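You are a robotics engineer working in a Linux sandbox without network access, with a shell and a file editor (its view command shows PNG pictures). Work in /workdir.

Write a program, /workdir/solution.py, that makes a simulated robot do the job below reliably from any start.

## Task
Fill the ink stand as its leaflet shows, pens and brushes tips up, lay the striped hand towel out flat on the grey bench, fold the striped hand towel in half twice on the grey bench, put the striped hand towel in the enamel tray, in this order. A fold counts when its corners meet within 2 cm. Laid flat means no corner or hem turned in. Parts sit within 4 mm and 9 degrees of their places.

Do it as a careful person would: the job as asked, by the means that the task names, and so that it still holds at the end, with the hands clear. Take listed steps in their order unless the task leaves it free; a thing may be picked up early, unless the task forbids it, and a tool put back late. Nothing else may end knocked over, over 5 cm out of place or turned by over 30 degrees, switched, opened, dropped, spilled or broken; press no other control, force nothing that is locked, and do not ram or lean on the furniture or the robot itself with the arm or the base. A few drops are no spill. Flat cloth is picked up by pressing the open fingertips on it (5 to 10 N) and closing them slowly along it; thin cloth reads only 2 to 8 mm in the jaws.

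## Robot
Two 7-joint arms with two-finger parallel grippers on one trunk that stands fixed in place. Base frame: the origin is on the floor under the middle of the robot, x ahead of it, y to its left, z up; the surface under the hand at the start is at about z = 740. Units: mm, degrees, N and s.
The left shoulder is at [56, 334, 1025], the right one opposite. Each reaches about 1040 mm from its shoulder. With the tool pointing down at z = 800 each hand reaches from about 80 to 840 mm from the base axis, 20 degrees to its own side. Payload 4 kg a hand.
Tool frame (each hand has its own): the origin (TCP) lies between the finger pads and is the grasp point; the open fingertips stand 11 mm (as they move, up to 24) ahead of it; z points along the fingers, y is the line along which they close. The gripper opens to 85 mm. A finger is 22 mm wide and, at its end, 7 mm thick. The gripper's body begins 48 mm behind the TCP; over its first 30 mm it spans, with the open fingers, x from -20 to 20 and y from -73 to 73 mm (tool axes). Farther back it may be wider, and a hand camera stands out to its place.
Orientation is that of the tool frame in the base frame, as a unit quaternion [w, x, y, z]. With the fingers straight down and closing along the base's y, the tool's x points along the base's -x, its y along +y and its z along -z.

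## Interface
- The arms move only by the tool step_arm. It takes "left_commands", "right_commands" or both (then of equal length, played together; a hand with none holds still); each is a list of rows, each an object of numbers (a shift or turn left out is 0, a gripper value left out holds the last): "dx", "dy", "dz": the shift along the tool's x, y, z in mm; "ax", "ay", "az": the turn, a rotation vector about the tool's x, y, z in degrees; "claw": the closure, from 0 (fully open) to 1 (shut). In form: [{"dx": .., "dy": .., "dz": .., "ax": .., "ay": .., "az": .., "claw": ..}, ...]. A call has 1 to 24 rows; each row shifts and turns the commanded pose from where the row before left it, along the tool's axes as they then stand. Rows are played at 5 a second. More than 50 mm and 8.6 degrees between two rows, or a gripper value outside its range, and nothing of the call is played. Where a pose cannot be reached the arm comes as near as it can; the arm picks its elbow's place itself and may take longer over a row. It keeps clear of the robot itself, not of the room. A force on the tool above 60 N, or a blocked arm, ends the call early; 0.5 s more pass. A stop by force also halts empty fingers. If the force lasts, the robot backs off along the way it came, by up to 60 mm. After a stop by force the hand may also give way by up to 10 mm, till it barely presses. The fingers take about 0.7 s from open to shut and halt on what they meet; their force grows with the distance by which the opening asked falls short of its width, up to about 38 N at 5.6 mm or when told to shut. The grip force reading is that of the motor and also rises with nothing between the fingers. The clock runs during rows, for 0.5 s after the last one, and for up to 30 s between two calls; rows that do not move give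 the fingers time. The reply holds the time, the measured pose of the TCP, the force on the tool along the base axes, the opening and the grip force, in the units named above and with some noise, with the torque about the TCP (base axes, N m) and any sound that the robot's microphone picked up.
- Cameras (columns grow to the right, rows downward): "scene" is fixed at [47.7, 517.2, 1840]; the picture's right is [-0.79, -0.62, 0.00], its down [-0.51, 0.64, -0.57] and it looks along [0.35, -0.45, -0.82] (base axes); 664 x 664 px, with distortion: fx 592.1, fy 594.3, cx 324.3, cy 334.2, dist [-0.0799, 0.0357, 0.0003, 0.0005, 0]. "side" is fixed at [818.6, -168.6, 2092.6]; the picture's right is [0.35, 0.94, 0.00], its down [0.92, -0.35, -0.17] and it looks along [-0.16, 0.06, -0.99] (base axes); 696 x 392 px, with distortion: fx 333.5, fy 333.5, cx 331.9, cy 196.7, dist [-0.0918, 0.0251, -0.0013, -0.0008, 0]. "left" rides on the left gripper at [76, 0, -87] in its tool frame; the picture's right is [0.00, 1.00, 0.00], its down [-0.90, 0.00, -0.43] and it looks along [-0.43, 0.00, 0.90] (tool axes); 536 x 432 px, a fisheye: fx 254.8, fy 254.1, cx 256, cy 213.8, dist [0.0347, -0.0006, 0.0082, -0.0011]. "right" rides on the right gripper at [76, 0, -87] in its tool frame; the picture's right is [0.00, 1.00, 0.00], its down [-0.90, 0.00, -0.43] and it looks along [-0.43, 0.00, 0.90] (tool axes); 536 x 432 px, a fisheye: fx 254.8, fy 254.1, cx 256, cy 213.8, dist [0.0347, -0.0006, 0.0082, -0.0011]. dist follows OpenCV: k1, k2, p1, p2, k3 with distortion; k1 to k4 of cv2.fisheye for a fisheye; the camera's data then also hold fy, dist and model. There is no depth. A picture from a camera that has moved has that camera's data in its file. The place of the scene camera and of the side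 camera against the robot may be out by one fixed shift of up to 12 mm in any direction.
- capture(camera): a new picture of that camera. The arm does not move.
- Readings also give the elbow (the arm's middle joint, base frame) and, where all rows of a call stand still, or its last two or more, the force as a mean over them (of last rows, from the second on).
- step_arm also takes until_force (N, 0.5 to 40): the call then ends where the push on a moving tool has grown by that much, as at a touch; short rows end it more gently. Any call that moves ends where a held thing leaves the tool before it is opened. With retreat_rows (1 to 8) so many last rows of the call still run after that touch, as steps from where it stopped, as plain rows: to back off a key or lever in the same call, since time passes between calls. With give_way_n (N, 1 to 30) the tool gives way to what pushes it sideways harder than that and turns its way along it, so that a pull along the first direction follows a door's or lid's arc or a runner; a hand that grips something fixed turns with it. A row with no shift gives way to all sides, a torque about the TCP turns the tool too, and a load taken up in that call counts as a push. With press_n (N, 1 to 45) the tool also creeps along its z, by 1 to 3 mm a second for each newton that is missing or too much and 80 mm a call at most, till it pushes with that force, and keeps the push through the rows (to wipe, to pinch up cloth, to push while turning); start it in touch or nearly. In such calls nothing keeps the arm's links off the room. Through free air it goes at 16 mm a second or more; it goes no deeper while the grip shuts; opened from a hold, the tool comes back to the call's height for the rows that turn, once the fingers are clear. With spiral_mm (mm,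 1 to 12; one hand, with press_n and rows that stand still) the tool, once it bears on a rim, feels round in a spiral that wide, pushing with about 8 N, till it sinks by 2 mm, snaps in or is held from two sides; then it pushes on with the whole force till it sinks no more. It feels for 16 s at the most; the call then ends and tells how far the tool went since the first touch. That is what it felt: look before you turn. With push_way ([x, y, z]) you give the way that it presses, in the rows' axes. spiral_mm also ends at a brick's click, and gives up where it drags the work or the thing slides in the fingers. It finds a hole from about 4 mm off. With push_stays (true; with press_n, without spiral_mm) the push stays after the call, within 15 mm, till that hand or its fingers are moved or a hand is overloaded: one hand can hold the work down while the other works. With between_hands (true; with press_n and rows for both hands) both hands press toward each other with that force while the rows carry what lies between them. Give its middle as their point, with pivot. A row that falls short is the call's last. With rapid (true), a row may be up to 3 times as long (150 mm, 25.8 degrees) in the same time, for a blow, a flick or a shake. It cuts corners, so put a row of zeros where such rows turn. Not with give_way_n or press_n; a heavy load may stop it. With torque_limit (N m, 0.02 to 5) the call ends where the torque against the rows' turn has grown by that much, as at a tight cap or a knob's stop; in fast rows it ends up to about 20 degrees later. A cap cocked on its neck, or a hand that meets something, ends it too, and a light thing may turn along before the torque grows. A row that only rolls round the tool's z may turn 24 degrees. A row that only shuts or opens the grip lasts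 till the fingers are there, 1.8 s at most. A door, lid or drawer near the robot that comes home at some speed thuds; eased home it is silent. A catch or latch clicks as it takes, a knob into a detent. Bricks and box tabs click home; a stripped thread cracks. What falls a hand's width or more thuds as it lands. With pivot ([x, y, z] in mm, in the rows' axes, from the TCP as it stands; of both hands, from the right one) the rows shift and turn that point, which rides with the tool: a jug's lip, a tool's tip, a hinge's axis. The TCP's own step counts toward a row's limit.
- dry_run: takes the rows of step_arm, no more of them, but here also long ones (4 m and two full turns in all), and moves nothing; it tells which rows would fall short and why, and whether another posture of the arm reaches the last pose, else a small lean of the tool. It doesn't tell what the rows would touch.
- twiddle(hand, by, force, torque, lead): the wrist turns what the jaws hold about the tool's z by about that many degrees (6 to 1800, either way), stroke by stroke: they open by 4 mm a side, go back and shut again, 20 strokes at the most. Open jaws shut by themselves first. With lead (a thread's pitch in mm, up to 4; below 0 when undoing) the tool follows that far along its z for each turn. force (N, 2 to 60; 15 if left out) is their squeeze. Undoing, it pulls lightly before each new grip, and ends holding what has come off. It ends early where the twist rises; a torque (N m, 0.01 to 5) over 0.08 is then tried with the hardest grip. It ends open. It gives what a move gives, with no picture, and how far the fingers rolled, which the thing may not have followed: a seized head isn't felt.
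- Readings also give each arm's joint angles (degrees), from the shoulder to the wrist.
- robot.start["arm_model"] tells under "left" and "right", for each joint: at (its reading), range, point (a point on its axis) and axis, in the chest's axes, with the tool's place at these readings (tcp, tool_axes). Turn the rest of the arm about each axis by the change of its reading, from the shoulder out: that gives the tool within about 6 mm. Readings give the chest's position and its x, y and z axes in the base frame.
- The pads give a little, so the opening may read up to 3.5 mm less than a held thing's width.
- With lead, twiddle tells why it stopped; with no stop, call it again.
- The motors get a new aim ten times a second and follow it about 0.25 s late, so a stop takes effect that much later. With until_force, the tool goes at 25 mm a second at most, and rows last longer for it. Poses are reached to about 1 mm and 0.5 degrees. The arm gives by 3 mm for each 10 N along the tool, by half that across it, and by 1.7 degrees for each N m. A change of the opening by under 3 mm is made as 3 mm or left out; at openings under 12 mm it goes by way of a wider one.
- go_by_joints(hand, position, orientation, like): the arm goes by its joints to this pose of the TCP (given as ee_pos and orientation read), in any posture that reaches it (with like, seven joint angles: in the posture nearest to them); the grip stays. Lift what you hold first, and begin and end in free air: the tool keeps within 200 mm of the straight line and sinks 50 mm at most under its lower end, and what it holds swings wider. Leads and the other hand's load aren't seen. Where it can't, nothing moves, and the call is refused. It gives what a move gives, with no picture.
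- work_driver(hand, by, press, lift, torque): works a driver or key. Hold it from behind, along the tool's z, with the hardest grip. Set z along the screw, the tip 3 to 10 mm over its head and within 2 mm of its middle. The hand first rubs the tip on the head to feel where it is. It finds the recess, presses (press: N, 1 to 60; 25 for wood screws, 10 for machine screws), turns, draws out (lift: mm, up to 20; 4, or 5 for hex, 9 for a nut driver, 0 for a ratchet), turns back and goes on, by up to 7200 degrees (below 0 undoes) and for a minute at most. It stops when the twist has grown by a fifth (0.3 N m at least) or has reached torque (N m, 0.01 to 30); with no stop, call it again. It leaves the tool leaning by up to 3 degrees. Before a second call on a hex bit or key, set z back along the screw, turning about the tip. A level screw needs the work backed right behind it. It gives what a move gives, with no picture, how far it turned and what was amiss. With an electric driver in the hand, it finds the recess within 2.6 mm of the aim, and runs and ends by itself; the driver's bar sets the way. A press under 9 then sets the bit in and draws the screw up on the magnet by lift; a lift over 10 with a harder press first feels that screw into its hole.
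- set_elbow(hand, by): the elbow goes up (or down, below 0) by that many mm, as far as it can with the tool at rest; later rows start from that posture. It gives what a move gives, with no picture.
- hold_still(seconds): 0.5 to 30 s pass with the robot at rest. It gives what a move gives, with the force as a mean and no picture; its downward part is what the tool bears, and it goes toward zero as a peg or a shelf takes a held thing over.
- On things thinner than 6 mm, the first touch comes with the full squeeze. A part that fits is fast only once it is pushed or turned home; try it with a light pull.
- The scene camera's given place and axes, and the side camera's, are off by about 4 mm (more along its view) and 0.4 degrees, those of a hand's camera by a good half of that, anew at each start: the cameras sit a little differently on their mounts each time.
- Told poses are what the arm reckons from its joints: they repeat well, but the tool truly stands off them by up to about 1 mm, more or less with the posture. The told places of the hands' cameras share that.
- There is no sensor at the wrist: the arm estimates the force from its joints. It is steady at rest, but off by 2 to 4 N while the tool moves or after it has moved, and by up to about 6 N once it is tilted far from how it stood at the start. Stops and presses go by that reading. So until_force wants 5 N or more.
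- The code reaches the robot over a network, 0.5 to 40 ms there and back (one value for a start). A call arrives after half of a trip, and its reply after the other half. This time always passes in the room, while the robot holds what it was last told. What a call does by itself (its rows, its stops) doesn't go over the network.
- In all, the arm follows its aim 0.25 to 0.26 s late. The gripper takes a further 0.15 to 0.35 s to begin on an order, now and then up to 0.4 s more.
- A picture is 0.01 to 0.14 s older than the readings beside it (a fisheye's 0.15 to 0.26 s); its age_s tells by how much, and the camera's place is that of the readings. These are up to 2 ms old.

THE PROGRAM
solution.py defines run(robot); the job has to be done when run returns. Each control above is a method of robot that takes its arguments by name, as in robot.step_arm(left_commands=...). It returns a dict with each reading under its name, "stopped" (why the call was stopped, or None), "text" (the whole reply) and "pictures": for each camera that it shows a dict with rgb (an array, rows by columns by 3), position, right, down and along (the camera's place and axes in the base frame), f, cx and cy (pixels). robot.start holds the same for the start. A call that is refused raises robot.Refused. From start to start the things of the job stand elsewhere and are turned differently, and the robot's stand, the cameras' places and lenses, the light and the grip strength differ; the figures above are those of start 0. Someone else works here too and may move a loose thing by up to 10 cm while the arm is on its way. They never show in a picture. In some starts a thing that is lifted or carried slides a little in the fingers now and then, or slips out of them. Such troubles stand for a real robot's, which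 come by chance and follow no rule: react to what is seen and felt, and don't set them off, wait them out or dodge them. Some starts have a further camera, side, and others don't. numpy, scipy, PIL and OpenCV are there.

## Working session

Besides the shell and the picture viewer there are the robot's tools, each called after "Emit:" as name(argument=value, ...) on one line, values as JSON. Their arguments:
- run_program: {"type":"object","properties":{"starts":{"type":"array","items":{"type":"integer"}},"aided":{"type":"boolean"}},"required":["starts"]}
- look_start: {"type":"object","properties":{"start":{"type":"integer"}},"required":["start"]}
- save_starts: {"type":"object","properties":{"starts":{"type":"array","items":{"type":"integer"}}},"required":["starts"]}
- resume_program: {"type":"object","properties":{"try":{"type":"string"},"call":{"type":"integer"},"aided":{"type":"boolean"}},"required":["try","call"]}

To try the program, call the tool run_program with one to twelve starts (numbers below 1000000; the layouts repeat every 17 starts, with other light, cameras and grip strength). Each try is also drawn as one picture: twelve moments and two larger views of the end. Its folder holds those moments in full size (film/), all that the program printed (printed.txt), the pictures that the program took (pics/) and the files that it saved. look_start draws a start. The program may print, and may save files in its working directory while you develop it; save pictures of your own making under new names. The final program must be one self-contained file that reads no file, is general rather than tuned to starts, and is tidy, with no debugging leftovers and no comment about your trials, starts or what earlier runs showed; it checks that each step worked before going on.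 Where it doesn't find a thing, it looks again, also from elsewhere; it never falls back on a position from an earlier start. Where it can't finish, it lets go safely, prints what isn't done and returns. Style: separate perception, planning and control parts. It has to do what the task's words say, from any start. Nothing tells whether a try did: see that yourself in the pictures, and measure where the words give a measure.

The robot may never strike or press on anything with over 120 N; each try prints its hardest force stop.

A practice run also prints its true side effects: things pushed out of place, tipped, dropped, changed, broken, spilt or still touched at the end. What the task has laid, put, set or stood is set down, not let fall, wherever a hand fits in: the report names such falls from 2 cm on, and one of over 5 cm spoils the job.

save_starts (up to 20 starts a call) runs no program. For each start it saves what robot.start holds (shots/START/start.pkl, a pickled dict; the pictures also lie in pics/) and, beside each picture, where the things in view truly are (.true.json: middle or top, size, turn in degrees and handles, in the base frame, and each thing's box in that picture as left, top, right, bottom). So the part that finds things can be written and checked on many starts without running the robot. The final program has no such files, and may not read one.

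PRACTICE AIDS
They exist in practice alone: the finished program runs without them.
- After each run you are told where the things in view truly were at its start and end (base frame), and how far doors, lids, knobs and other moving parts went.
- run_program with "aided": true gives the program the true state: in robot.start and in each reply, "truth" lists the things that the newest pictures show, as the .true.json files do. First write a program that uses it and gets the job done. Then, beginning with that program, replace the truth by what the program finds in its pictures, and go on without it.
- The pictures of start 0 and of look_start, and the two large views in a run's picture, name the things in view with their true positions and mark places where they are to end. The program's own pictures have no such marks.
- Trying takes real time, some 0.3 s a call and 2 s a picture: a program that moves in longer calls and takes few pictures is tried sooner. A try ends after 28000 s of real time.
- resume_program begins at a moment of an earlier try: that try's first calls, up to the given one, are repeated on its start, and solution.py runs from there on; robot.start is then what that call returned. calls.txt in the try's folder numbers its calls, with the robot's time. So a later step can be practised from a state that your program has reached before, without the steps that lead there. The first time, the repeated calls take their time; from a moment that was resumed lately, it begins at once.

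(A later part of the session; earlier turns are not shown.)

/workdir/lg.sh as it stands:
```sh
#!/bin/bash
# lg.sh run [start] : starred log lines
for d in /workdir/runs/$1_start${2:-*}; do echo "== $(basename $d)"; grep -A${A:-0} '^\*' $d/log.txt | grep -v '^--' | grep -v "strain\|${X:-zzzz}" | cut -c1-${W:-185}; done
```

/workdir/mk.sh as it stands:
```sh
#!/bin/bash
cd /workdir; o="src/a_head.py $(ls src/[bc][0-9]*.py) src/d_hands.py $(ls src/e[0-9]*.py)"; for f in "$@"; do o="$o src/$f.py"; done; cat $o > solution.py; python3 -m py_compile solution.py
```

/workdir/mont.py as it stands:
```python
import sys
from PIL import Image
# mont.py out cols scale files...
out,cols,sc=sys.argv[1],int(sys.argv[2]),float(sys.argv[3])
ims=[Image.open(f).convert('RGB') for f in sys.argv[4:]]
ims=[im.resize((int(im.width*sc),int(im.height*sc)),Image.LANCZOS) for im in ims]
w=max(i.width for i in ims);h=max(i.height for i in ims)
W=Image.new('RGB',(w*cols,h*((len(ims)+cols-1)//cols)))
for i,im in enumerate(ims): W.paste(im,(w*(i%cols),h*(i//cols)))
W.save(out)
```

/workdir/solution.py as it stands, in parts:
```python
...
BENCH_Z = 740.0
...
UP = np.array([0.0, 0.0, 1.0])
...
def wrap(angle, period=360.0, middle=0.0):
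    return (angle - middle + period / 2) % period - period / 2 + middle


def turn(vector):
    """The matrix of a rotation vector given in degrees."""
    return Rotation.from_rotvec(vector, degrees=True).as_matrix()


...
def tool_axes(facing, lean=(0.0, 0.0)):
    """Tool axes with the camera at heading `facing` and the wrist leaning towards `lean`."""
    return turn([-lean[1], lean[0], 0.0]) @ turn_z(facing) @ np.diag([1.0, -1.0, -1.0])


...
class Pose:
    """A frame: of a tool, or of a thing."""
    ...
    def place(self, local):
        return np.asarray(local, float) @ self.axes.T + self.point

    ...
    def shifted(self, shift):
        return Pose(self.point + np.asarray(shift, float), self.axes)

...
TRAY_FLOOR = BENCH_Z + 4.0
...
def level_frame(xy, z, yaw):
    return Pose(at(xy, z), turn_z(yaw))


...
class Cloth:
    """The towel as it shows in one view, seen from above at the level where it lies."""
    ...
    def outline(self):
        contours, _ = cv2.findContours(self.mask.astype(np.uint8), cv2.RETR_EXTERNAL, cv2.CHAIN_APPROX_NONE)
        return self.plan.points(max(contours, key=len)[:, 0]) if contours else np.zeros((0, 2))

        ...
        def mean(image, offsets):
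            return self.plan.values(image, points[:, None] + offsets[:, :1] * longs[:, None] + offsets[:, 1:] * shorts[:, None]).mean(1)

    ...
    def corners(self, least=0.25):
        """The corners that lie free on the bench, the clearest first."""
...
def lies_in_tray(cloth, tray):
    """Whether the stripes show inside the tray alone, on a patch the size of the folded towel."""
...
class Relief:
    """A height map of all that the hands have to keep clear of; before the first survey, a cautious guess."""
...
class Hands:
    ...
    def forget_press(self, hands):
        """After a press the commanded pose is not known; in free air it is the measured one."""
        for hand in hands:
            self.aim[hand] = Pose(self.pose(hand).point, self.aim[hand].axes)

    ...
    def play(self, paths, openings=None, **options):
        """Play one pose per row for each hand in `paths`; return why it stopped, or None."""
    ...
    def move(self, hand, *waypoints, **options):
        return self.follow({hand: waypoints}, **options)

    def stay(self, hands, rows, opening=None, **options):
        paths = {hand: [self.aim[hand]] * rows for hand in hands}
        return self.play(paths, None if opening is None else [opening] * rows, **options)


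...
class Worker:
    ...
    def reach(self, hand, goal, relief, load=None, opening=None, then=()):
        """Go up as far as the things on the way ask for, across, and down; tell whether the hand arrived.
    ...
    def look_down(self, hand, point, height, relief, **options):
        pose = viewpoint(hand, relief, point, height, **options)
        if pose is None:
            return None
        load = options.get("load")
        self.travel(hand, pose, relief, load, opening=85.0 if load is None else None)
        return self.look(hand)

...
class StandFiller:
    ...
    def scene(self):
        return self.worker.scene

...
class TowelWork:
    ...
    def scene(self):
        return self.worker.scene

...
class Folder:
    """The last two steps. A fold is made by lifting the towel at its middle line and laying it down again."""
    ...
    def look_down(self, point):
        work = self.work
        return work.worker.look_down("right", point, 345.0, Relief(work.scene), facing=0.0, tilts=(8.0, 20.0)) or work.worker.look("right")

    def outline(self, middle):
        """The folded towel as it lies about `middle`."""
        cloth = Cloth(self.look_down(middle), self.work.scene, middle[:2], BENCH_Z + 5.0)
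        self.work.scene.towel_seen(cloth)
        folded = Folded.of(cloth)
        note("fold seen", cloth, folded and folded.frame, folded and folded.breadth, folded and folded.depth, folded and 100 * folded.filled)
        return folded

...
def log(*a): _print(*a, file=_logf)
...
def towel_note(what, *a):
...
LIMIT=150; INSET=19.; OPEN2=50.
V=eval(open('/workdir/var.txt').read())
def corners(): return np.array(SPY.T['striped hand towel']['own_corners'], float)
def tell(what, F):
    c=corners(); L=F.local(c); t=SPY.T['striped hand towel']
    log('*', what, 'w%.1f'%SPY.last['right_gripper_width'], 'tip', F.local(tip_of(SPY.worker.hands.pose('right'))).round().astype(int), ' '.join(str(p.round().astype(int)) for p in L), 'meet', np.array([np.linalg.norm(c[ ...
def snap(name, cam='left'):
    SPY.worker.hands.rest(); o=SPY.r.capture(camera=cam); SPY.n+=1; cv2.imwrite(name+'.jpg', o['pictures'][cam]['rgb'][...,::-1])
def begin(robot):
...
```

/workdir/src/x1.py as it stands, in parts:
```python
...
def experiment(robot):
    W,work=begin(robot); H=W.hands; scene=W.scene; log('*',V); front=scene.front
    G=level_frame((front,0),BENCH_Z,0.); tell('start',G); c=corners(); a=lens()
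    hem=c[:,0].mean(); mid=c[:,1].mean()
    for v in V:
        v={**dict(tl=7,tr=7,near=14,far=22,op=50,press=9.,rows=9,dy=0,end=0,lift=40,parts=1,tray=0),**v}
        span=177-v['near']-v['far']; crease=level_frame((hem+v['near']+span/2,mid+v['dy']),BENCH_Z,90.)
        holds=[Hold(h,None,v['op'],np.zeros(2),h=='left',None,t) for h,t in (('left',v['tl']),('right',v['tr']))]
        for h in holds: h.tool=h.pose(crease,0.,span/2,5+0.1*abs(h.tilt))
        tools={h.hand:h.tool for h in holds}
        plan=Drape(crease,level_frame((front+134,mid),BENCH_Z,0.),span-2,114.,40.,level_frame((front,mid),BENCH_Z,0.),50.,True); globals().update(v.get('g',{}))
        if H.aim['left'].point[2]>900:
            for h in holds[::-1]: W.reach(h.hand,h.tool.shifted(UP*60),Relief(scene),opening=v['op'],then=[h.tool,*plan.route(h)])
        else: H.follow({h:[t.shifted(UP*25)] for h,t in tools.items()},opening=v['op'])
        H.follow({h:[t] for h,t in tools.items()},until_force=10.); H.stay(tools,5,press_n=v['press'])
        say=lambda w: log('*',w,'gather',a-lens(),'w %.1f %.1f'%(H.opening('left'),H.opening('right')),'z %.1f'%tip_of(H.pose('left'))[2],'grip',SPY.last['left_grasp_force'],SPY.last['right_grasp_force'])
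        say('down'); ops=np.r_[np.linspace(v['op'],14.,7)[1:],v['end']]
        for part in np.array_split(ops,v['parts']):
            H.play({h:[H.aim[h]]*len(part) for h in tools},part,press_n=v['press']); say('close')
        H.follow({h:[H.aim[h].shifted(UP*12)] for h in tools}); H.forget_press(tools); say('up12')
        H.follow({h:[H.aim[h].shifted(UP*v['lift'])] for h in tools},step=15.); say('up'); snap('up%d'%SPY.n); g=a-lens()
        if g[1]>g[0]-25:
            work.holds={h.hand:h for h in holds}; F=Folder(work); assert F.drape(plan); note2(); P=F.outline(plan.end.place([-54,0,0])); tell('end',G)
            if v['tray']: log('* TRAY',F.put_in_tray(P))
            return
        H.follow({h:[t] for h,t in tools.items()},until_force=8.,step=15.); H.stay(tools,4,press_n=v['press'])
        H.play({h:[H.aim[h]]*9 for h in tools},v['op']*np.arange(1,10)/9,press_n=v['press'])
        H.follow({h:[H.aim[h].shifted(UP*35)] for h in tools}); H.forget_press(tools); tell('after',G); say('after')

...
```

View /workdir/v/m.png

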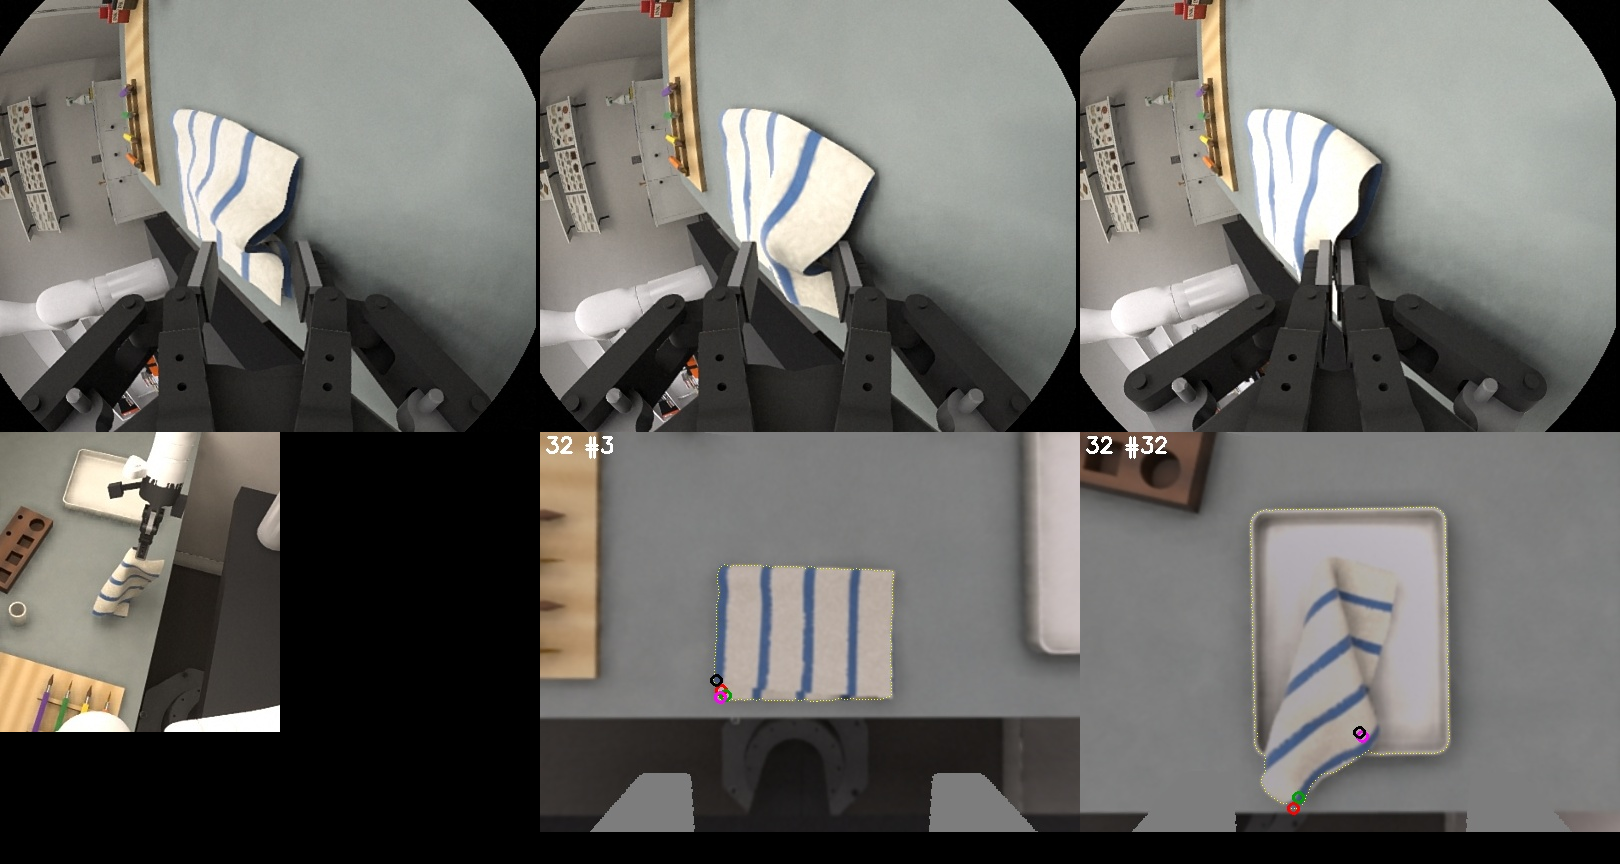

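```bash
cd /workdir && grep -A1 -B2 arched runs/043_start32/log.txt | cut -c1-150
cat > src/x5.py <<'E'
def experiment(robot):
    v0=V[0]; open('/workdir/var.txt','w').write(repr(V[1:] or V))
    W,work=begin(robot); H=W.hands; scene=W.scene; log('*',v0); front=scene.front; F=Folder(work); R=lambda:Relief(scene)
    G=level_frame((front,0),BENCH_Z,0.); tell('start',G); c=corners()
    P=F.outline(c.mean(0)+[60,-89,0]); tray=scene.tray
    v={**dict(inset=16,op=66.,to=8.5,l0=10.,l1=-45.,mid=66.,top=175.),**v0}
    S=level_frame(P.frame.place([P.depth/2-v['mid'],-P.breadth/2+v['inset'],0]),BENCH_Z,P.frame.yaw-90.)
    def T(fr,x,z,lean): 
        ax=fr.axes@turn([0,lean,0])@tool_axes(180.); return Pose(fr.place([x,0,z])-ax[:,2]*24,ax)
    D=level_frame(tray.point,TRAY_FLOOR,wrap(tray.yaw,180.)+180.); top=v['top']; l0,l1=v['l0'],v['l1']; end=88.-v['inset']+4
    pin=T(S,0,12.,l0); lift=[T(S,-8,50,l0+(l1-l0)*.3),T(S,-40,115,l0+(l1-l0)*.7),T(S,-90,top,l1),T(S,-110,top+30,l1)]
    over=[T(D,-115,top+30,l1)]; lay=[T(D,-95,top-10,l1),T(D,-20,125,l0+(l1-l0)*.75),T(D,end-15,55,l0+(l1-l0)*.35),T(D,end,12,0.)]
    W.reach('right',pin.shifted(UP*40),R(),opening=v['op'],then=[pin,*lift,*over,*lay])
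    H.move('right',pin.shifted(-UP*8),until_force=10.); H.stay(['right'],5,press_n=9.)
    ops=np.r_[np.linspace(v['op'],19.,8)[1:],v['to']]
    H.play({'right':[H.aim['right']]*len(ops)},ops,press_n=9.); tell('pinched g%.0f'%SPY.last['right_grasp_force'],G)
    H.move('right',H.aim['right'].shifted(UP*12)); H.forget_press(['right'])
    H.move('right',*lift[:1],step=15.); tell('low',G); snap('a1','right')
    H.move('right',*lift[1:],step=15.); tell('up',G); snap('a2','scene')
    H.move('right',*over,step=20.); tell('over',D)
    H.move('right',*lay,step=15.); tell('laid',D); snap('a3','right')
    H.move('right',T(D,end,2,0.),until_force=7.); H.stay(['right'],3,press_n=6.)
    H.play({'right':[H.aim['right']]*8},np.linspace(19.,v['op']+6,8),press_n=6.); H.move('right',H.aim['right'].shifted(UP*50)); H.forget_press(['right']); tell('free',D)
    cloth=Cloth(F.look_down(tray.point),scene,tray.point[:2],TRAY_FLOOR+8.,tray=True); towel_note('fold seen',cloth,'in tray',lies_in_tray(cloth,tray))
E
echo "[dict()]" > var.txt; ./mk.sh z_log y5 x5; python -c "import ast;ast.parse(open('solution.py').read())"
```

```text
  #6 t264 R 5 [ 381.2 -104.6  756. ] w82.0 g4 F [-3.3 -0.9  9.9] {'press_n': 9.0} 
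  #7 t267 R 10 [ 380.2 -103.7  768.4] w10.9 g5 F [-3.6 -2.   8.9] {'press_n': 9.0} 
* arched w10.9 tip [  84 -104    4] [28 46  1] [23 40  2] [20 44  4] [38 50  5] meet [11  5  7 19  8 18] top 32 0.2
  #8 t269 R 1 [ 380.3 -103.5  769.5] w21.6 g0 F [-2.3 -1.8  2.3]  
```

Emit:
resume_program(try="039_start32", call=117, aided=true)

```text
start 32: the program ran to its end; ended at 300 s after 26 calls; force stops 0; side effects: none; picture: runs/044_start32/film.png
truly, at the start (base frame, mm): ink stand middle [677.0, -92.0, 753.0], turned -103.0 degrees; black ink bottle middle [648.0, 216.0, 776.0], turned -166.0 degrees; red ink bottle middle [654.0, 301.0, 776.0], turned 132.0 degrees; blue ink bottle middle [670.0, 128.0, 767.0], turned 129.0 degrees; rinsing pot middle [595.0, 82.0, 766.0], turned 118.0 degrees; green dip pen middle [452.0, 270.0, 764.0], turned -1.0 degrees; orange dip pen middle [366.0, 270.0, 764.0], turned -1.0 degrees; purple ink brush middle [495.0, 269.0, 764.0], turned -1.0 degrees; yellow ink brush middle [409.0, 270.0, 764.0], turned -1.0 degrees; striped hand towel middle [549.0, -81.0, 761.0], its own corners [[499.0, -171.0, 743.0], [492.0, -28.0, 741.0], [521.0, -72.0, 787.0], [620.0, -167.0, 778.0]], 26% lying open; grey bench top [686.0, -66.0, 740.0], turned -90.0 degrees; towel tray top [484.0, -349.0, 744.0], turned -89.0 degrees; pen board middle [498.0, 269.0, 749.0], turned -91.0 degrees; enamel tray middle [484.0, -349.0, 752.0], turned -89.0 degrees
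truly, at the end (base frame, mm): ink stand middle [677.0, -92.0, 753.0], turned -103.0 degrees; black ink bottle middle [648.0, 216.0, 776.0], turned -166.0 degrees; red ink bottle middle [654.0, 301.0, 776.0], turned 132.0 degrees; blue ink bottle middle [670.0, 128.0, 767.0], turned 129.0 degrees; rinsing pot middle [611.0, 82.0, 766.0], turned 115.0 degrees; green dip pen middle [452.0, 270.0, 764.0], turned -1.0 degrees; orange dip pen middle [366.0, 270.0, 764.0], turned -1.0 degrees; purple ink brush middle [495.0, 269.0, 764.0], turned -1.0 degrees; yellow ink brush middle [409.0, 270.0, 764.0], turned -1.0 degrees; striped hand towel middle [486.0, -313.0, 755.0], its own corners [[559.0, -259.0, 745.0], [564.0, -264.0, 746.0], [576.0, -276.0, 747.0], [577.0, -294.0, 755.0]], 19% lying open; grey bench top [686.0, -66.0, 740.0], turned -90.0 degrees; towel tray top [484.0, -349.0, 744.0], turned -89.0 degrees; enamel tray middle [484.0, -349.0, 752.0], turned -89.0 degrees; pen board middle [498.0, 269.0, 749.0], turned -91.0 degrees
```

```bash
cd /workdir; ./lg.sh 044; cd runs/044_start32; python -c "
import cv2
cv2.imwrite('a2.jpg',cv2.resize(cv2.imread('a2.jpg')[200:416,280:548],None,fx=2,fy=2))"; python ../../mont.py /workdir/v/m.png 2 1 a1.jpg a2.jpg a3.jpg $(ls i0*.jpg | tail -1)
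```

```text
== 044_start32
* {}
* start w85.1 tip [ 21 -37 225] [27 56  1] [22 51  2] [20 56  4] [37 59  5] meet [11  5  7 17  7 17] top 14 0.27
* #3 t256 fold seen area 0.26 [380.1 -27.4] -1.0 179.3 137.0 95.4 meet [11  5  7 17  7 17] x [27 22 20 37] | open 0.27 top 14 z [1 2 4 5]
* pinched g6 w8.7 tip [  86 -100    5] [24 50  1] [19 44  2] [16 48  4] [32 52  6] meet [ 9  5  7 16  8 15] top 29 0.22
* low w8.4 tip [ 86 -92  50] [27 50  1] [22 44  2] [19 49  4] [35 53  6] meet [ 9  6  7 16  8 16] top 64 0.2
* up w8.4 tip [ 87   9 205] [69 39 36] [70 43 42] [61 59 46] [73 73 52] meet [37 18  7 19 23 31] top 224 0.1
* over w8.1 tip [ -51 -110  201] [ -81 -143   34] [ -83 -145   41] [ -97 -161   47] [-113 -154   53] meet [38 21  7 19 26 33] top 222 0.1
* laid w8.1 tip [ -54 -105  201] [ -89 -130   34] [ -91 -132   40] [-103 -150   47] [-119 -143   53] meet [38 22  6 18 27 33] top 222 0.1
* free w72.0 tip [73 -5 46] [-77 -84   1] [-82 -79   2] [-94 -67   3] [-95 -49  11] meet [40 17  7 19 24 33] top 33 0.19
* #26 t300 fold seen area 0.53 in tray True meet [40 17  7 19 24 33] x [263 268 280 281] | open 0.19 top 33 z [ 5  6  7 15]
```

View /workdir/v/m.png

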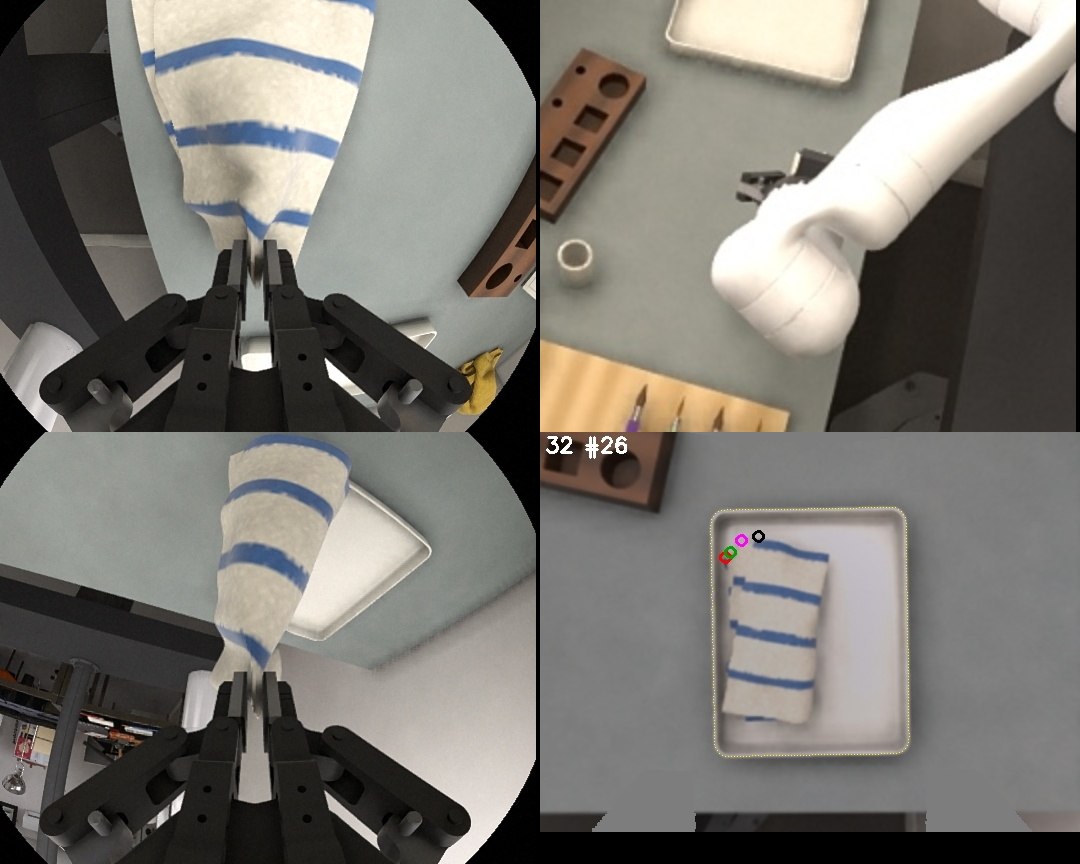

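```bash
cd /workdir && cut -c1-220 runs/044_start32/log.txt | sed -n '6,40p'
```

```text
* strain right 47.10 47.01 [ -0.22  30.42 -38.62 117.73  18.86  33.2   40.15]
  #4 t259 R 13 [ 382.4 -104.8  850.6] w66.4 g0 F [-2.2 -2.3  0.6]  
  #5 t260 R 1 [ 381.7 -104.9  816. ] w66.4 g0 F [-2.6 -2.   1.9]  
  #6 t262 R 2 [ 382.2 -104.7  767.8] w66.4 g0 F [-2.3 -2.3  0.5] {'until_force': 10.0} 
  #7 t264 R 5 [ 381.  -102.7  763.5] w58.0 g5 F [-4.  -2.4 12.7] {'press_n': 9.0} 
  #8 t268 R 8 [ 382.3 -103.8  768.2] w8.7 g6 F [-2.  -0.6  8. ] {'press_n': 9.0} 
* pinched g6 w8.7 tip [  86 -100    5] [24 50  1] [19 44  2] [16 48  4] [32 52  6] meet [ 9  5  7 16  8 15] top 29 0.22
  #9 t269 R 1 [ 381.8 -105.2  778.2] w8.4 g3 F [-1.3 -1.7  1. ]  
  #10 t270 R 3 [381.8 -89.3 813.6] w8.4 g3 F [-2.3  0.7  1.1]  
* low w8.4 tip [ 86 -92  50] [27 50  1] [22 44  2] [19 49  4] [35 53  6] meet [ 9  6  7 16  8 16] top 64 0.2
  #13 t274 R 14 [383.3  26.  962.4] w8.4 g3 F [-3.1  1.7 -0.2]  
* up w8.4 tip [ 87   9 205] [69 39 36] [70 43 42] [61 59 46] [73 73 52] meet [37 18  7 19 23 31] top 224 0.1
  #16 t279 R 22 [ 544.9 -228.3  965.1] w8.1 g2 F [-1.8  0.3  0.2]   right hand out of reach, approached as far as the arm can: row 16 (row 16: joint 6 at its end (1 is at the sho
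* over w8.1 tip [ -51 -110  201] [ -81 -143   34] [ -83 -145   41] [ -97 -161   47] [-113 -154   53] meet [38 21  7 19 26 33] top 222 0.1
  #17 t280 R 24 [ 547.4 -233.2  965.1] w8.1 g2 F [-2.6  2.4 -1.9]   right hand out of reach, approached as far as the arm can: row 1 (row 1: joint 6 at its end (1 is at the shoul
* laid w8.1 tip [ -54 -105  201] [ -89 -130   34] [ -91 -132   40] [-103 -150   47] [-119 -143   53] meet [38 22  6 18 27 33] top 222 0.1
  #20 t292 R 7 [ 412.  -341.4  778.8] w8.1 g2 F [-2.4 -0.6  3.9] {'until_force': 7.0} in row 7 (right hand): the force on the tool changed by as much as was asked; the 
  #21 t293 R 3 [ 411.7 -341.6  778. ] w8.1 g2 F [-2.4 -0.2  4.3] {'press_n': 6.0} 
  #22 t297 R 8 [ 411.3 -341.4  763.5] w72.0 g1 F [-1.6 -1.4  3.3] {'press_n': 6.0} 
  #23 t298 R 2 [ 411.2 -341.   813.5] w72.0 g0 F [-0.6  1.7  1.8]  
* free w72.0 tip [73 -5 46] [-77 -84   1] [-82 -79   2] [-94 -67   3] [-95 -49  11] meet [40 17  7 19 24 33] top 33 0.19
  #24 t299 R 4 [ 419.9 -345.3  988.1] w85.1 g0 F [-2.9  0.6  1.7]  
  #26 cap right look_down<look_down wall 253
* #26 t300 fold seen area 0.53 in tray True meet [40 17  7 19 24 33] x [263 268 280 281] | open 0.19 top 33 z [ 5  6  7 15]
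```

```bash
cd /workdir
cat > src/x5.py <<'E'
def experiment(robot):
    v0=V[0]; open('/workdir/var.txt','w').write(repr(V[1:] or V))
    W,work=begin(robot); H=W.hands; scene=W.scene; log('*',v0); front=scene.front; F=Folder(work); R=lambda:Relief(scene)
    G=level_frame((front,0),BENCH_Z,0.); tell('start',G); c=corners()
    P=F.outline(c.mean(0)+[60,-89,0]); tray=scene.tray
    v={**dict(inset=16,op=66.,to=8.5,l1=-20.,mid=66.,top=62.,over=14.,lat=-25.),**v0}
    S=level_frame(P.frame.place([P.depth/2-v['mid'],-P.breadth/2+v['inset'],0]),BENCH_Z,P.frame.yaw-90.)
    def T(fr,x,z,lean): 
        ax=fr.axes@turn([0,lean,0])@tool_axes(180.); return Pose(fr.place([x,0,z])-ax[:,2]*24,ax)
    D=level_frame(tray.point,TRAY_FLOOR,wrap(tray.yaw,180.)-90.); D=D.shifted(D.axes[:,1]*v['lat']); top=v['top']; l1=v['l1']; end=92.-v['inset']
    pin=T(S,0,12.,0.); lift=[T(S,0,top-10,l1*.8)]
    over=[T(D,-125,top-4,l1),T(D,-70,top-4,l1)]; lay=[T(D,30,top-14,l1*.7),T(D,end+v['over'],36,l1*.3)]; down=[T(D,end,30,0.),T(D,end,12,0.)]
    W.reach('right',pin.shifted(UP*40),R(),opening=v['op'],then=[pin,*lift,*over,*lay])
    H.move('right',pin.shifted(-UP*8),until_force=10.); H.stay(['right'],5,press_n=9.)
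    ops=np.r_[np.linspace(v['op'],19.,8)[1:],v['to']]
    H.play({'right':[H.aim['right']]*len(ops)},ops,press_n=9.); tell('pinched g%.0f'%SPY.last['right_grasp_force'],G)
    H.move('right',H.aim['right'].shifted(UP*12)); H.forget_press(['right'])
    H.move('right',*lift,*over,step=15.); tell('over',D); snap('a1','right')
    H.move('right',*lay,step=15.); tell('in',D); snap('a2','right')
    H.move('right',*down,step=10.); tell('down',D); snap('a3','right')
    H.move('right',T(D,end,2,0.),until_force=7.); H.stay(['right'],3,press_n=7.)
    H.play({'right':[H.aim['right']]*8},np.linspace(19.,v['op']+6,8),press_n=7.); H.move('right',H.aim['right'].shifted(UP*50)); H.forget_press(['right']); tell('free',D)
    cloth=Cloth(F.look_down(tray.point),scene,tray.point[:2],TRAY_FLOOR+8.,tray=True); towel_note('fold seen',cloth,'in tray',lies_in_tray(cloth,tray))
E
echo "[dict()]" > var.txt; ./mk.sh z_log y5 x5; python -c "import ast;ast.parse(open('solution.py').read())"
```

```text
(no output)
```

Emit:
resume_program(try="039_start32", call=117, aided=true)

```text
start 32: the program ran to its end; ended at 288 s after 24 calls; force stops 0; side effects: none; picture: runs/045_start32/film.png
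truly, at the start (base frame, mm): ink stand middle [677.0, -92.0, 753.0], turned -103.0 degrees; black ink bottle middle [648.0, 216.0, 776.0], turned -166.0 degrees; red ink bottle middle [654.0, 301.0, 776.0], turned 132.0 degrees; blue ink bottle middle [670.0, 128.0, 767.0], turned 129.0 degrees; rinsing pot middle [595.0, 82.0, 766.0], turned 118.0 degrees; green dip pen middle [452.0, 270.0, 764.0], turned -1.0 degrees; orange dip pen middle [366.0, 270.0, 764.0], turned -1.0 degrees; purple ink brush middle [495.0, 269.0, 764.0], turned -1.0 degrees; yellow ink brush middle [409.0, 270.0, 764.0], turned -1.0 degrees; striped hand towel middle [549.0, -81.0, 761.0], its own corners [[499.0, -171.0, 743.0], [492.0, -28.0, 741.0], [521.0, -72.0, 787.0], [620.0, -167.0, 778.0]], 26% lying open; grey bench top [686.0, -66.0, 740.0], turned -90.0 degrees; towel tray top [484.0, -349.0, 744.0], turned -89.0 degrees; pen board middle [498.0, 269.0, 749.0], turned -91.0 degrees; enamel tray middle [484.0, -349.0, 752.0], turned -89.0 degrees
truly, at the end (base frame, mm): ink stand middle [677.0, -92.0, 753.0], turned -103.0 degrees; black ink bottle middle [648.0, 216.0, 776.0], turned -166.0 degrees; red ink bottle middle [654.0, 301.0, 776.0], turned 132.0 degrees; blue ink bottle middle [670.0, 128.0, 767.0], turned 129.0 degrees; rinsing pot middle [611.0, 82.0, 766.0], turned 115.0 degrees; green dip pen middle [452.0, 270.0, 764.0], turned -1.0 degrees; orange dip pen middle [366.0, 270.0, 764.0], turned -1.0 degrees; purple ink brush middle [495.0, 269.0, 764.0], turned -1.0 degrees; yellow ink brush middle [409.0, 270.0, 764.0], turned -1.0 degrees; striped hand towel middle [453.0, -355.0, 754.0], its own corners [[409.0, -268.0, 745.0], [396.0, -277.0,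 745.0], [390.0, -279.0, 746.0], [402.0, -277.0, 749.0]], 23% lying open; grey bench top [686.0, -66.0, 740.0], turned -90.0 degrees; towel tray top [484.0, -349.0, 744.0], turned -89.0 degrees; enamel tray middle [484.0, -349.0, 752.0], turned -89.0 degrees; pen board middle [498.0, 269.0, 749.0], turned -91.0 degrees
```

```bash
cd /workdir; ./lg.sh 045; grep -i 'reach\|force on' runs/045_start32/log.txt | cut -c1-200; cd runs/045_start32;  python ../../mont.py /workdir/v/m.png 2 1 a1.jpg a2.jpg a3.jpg $(ls i0*.jpg | tail -1)
```

```text
== 045_start32
* {}
* start w85.1 tip [ 21 -37 225] [27 56  1] [22 51  2] [20 56  4] [37 59  5] meet [11  5  7 17  7 17] top 14 0.27
* #3 t256 fold seen area 0.26 [380.3 -27.7] -0.9 180.1 136.4 95.5 meet [11  5  7 17  7 17] x [27 22 20 37] | open 0.27 top 14 z [1 2 4 5]
* pinched g6 w9.5 tip [  87 -101    4] [27 50  1] [22 44  2] [19 49  4] [33 50  6] meet [ 7  6  7 14  8 13] top 29 0.21
* over w8.7 tip [-70   2  57] [-209  -66   -3] [-201  -69   -1] [-199  -72    0] [-202  -59    2] meet [11  3  8 13 12 10] top 79 0.19
* in w8.7 tip [89  3 36] [-79 -47   1] [-61 -59   2] [-49 -67   3] [-52 -56   5] meet [28 14 21 11 36  9] top 62 0.2
* down w8.7 tip [75  3 15] [-78 -47   1] [-65 -61   1] [-57 -67   3] [-60 -56   5] meet [20 10 19 11 29  8] top 49 0.2
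* free w72.0 tip [75  3 48] [-78 -48   1] [-69 -61   1] [-67 -67   2] [-69 -55   5] meet [12  6 15 12 21  7] top 41 0.23
* #24 t288 fold seen area 0.53 in tray True meet [12  6 15 12 21  7] x [113 100  94 106] | open 0.23 top 41 z [5 5 6 9]
  #18 t280 R 1 [ 463.4 -420.4  781.4] w8.7 g3 F [-1.2  1.2 -0.7] {'until_force': 7.0} in row 1 (right hand): the force on the tool changed by as much as was asked; the 
```

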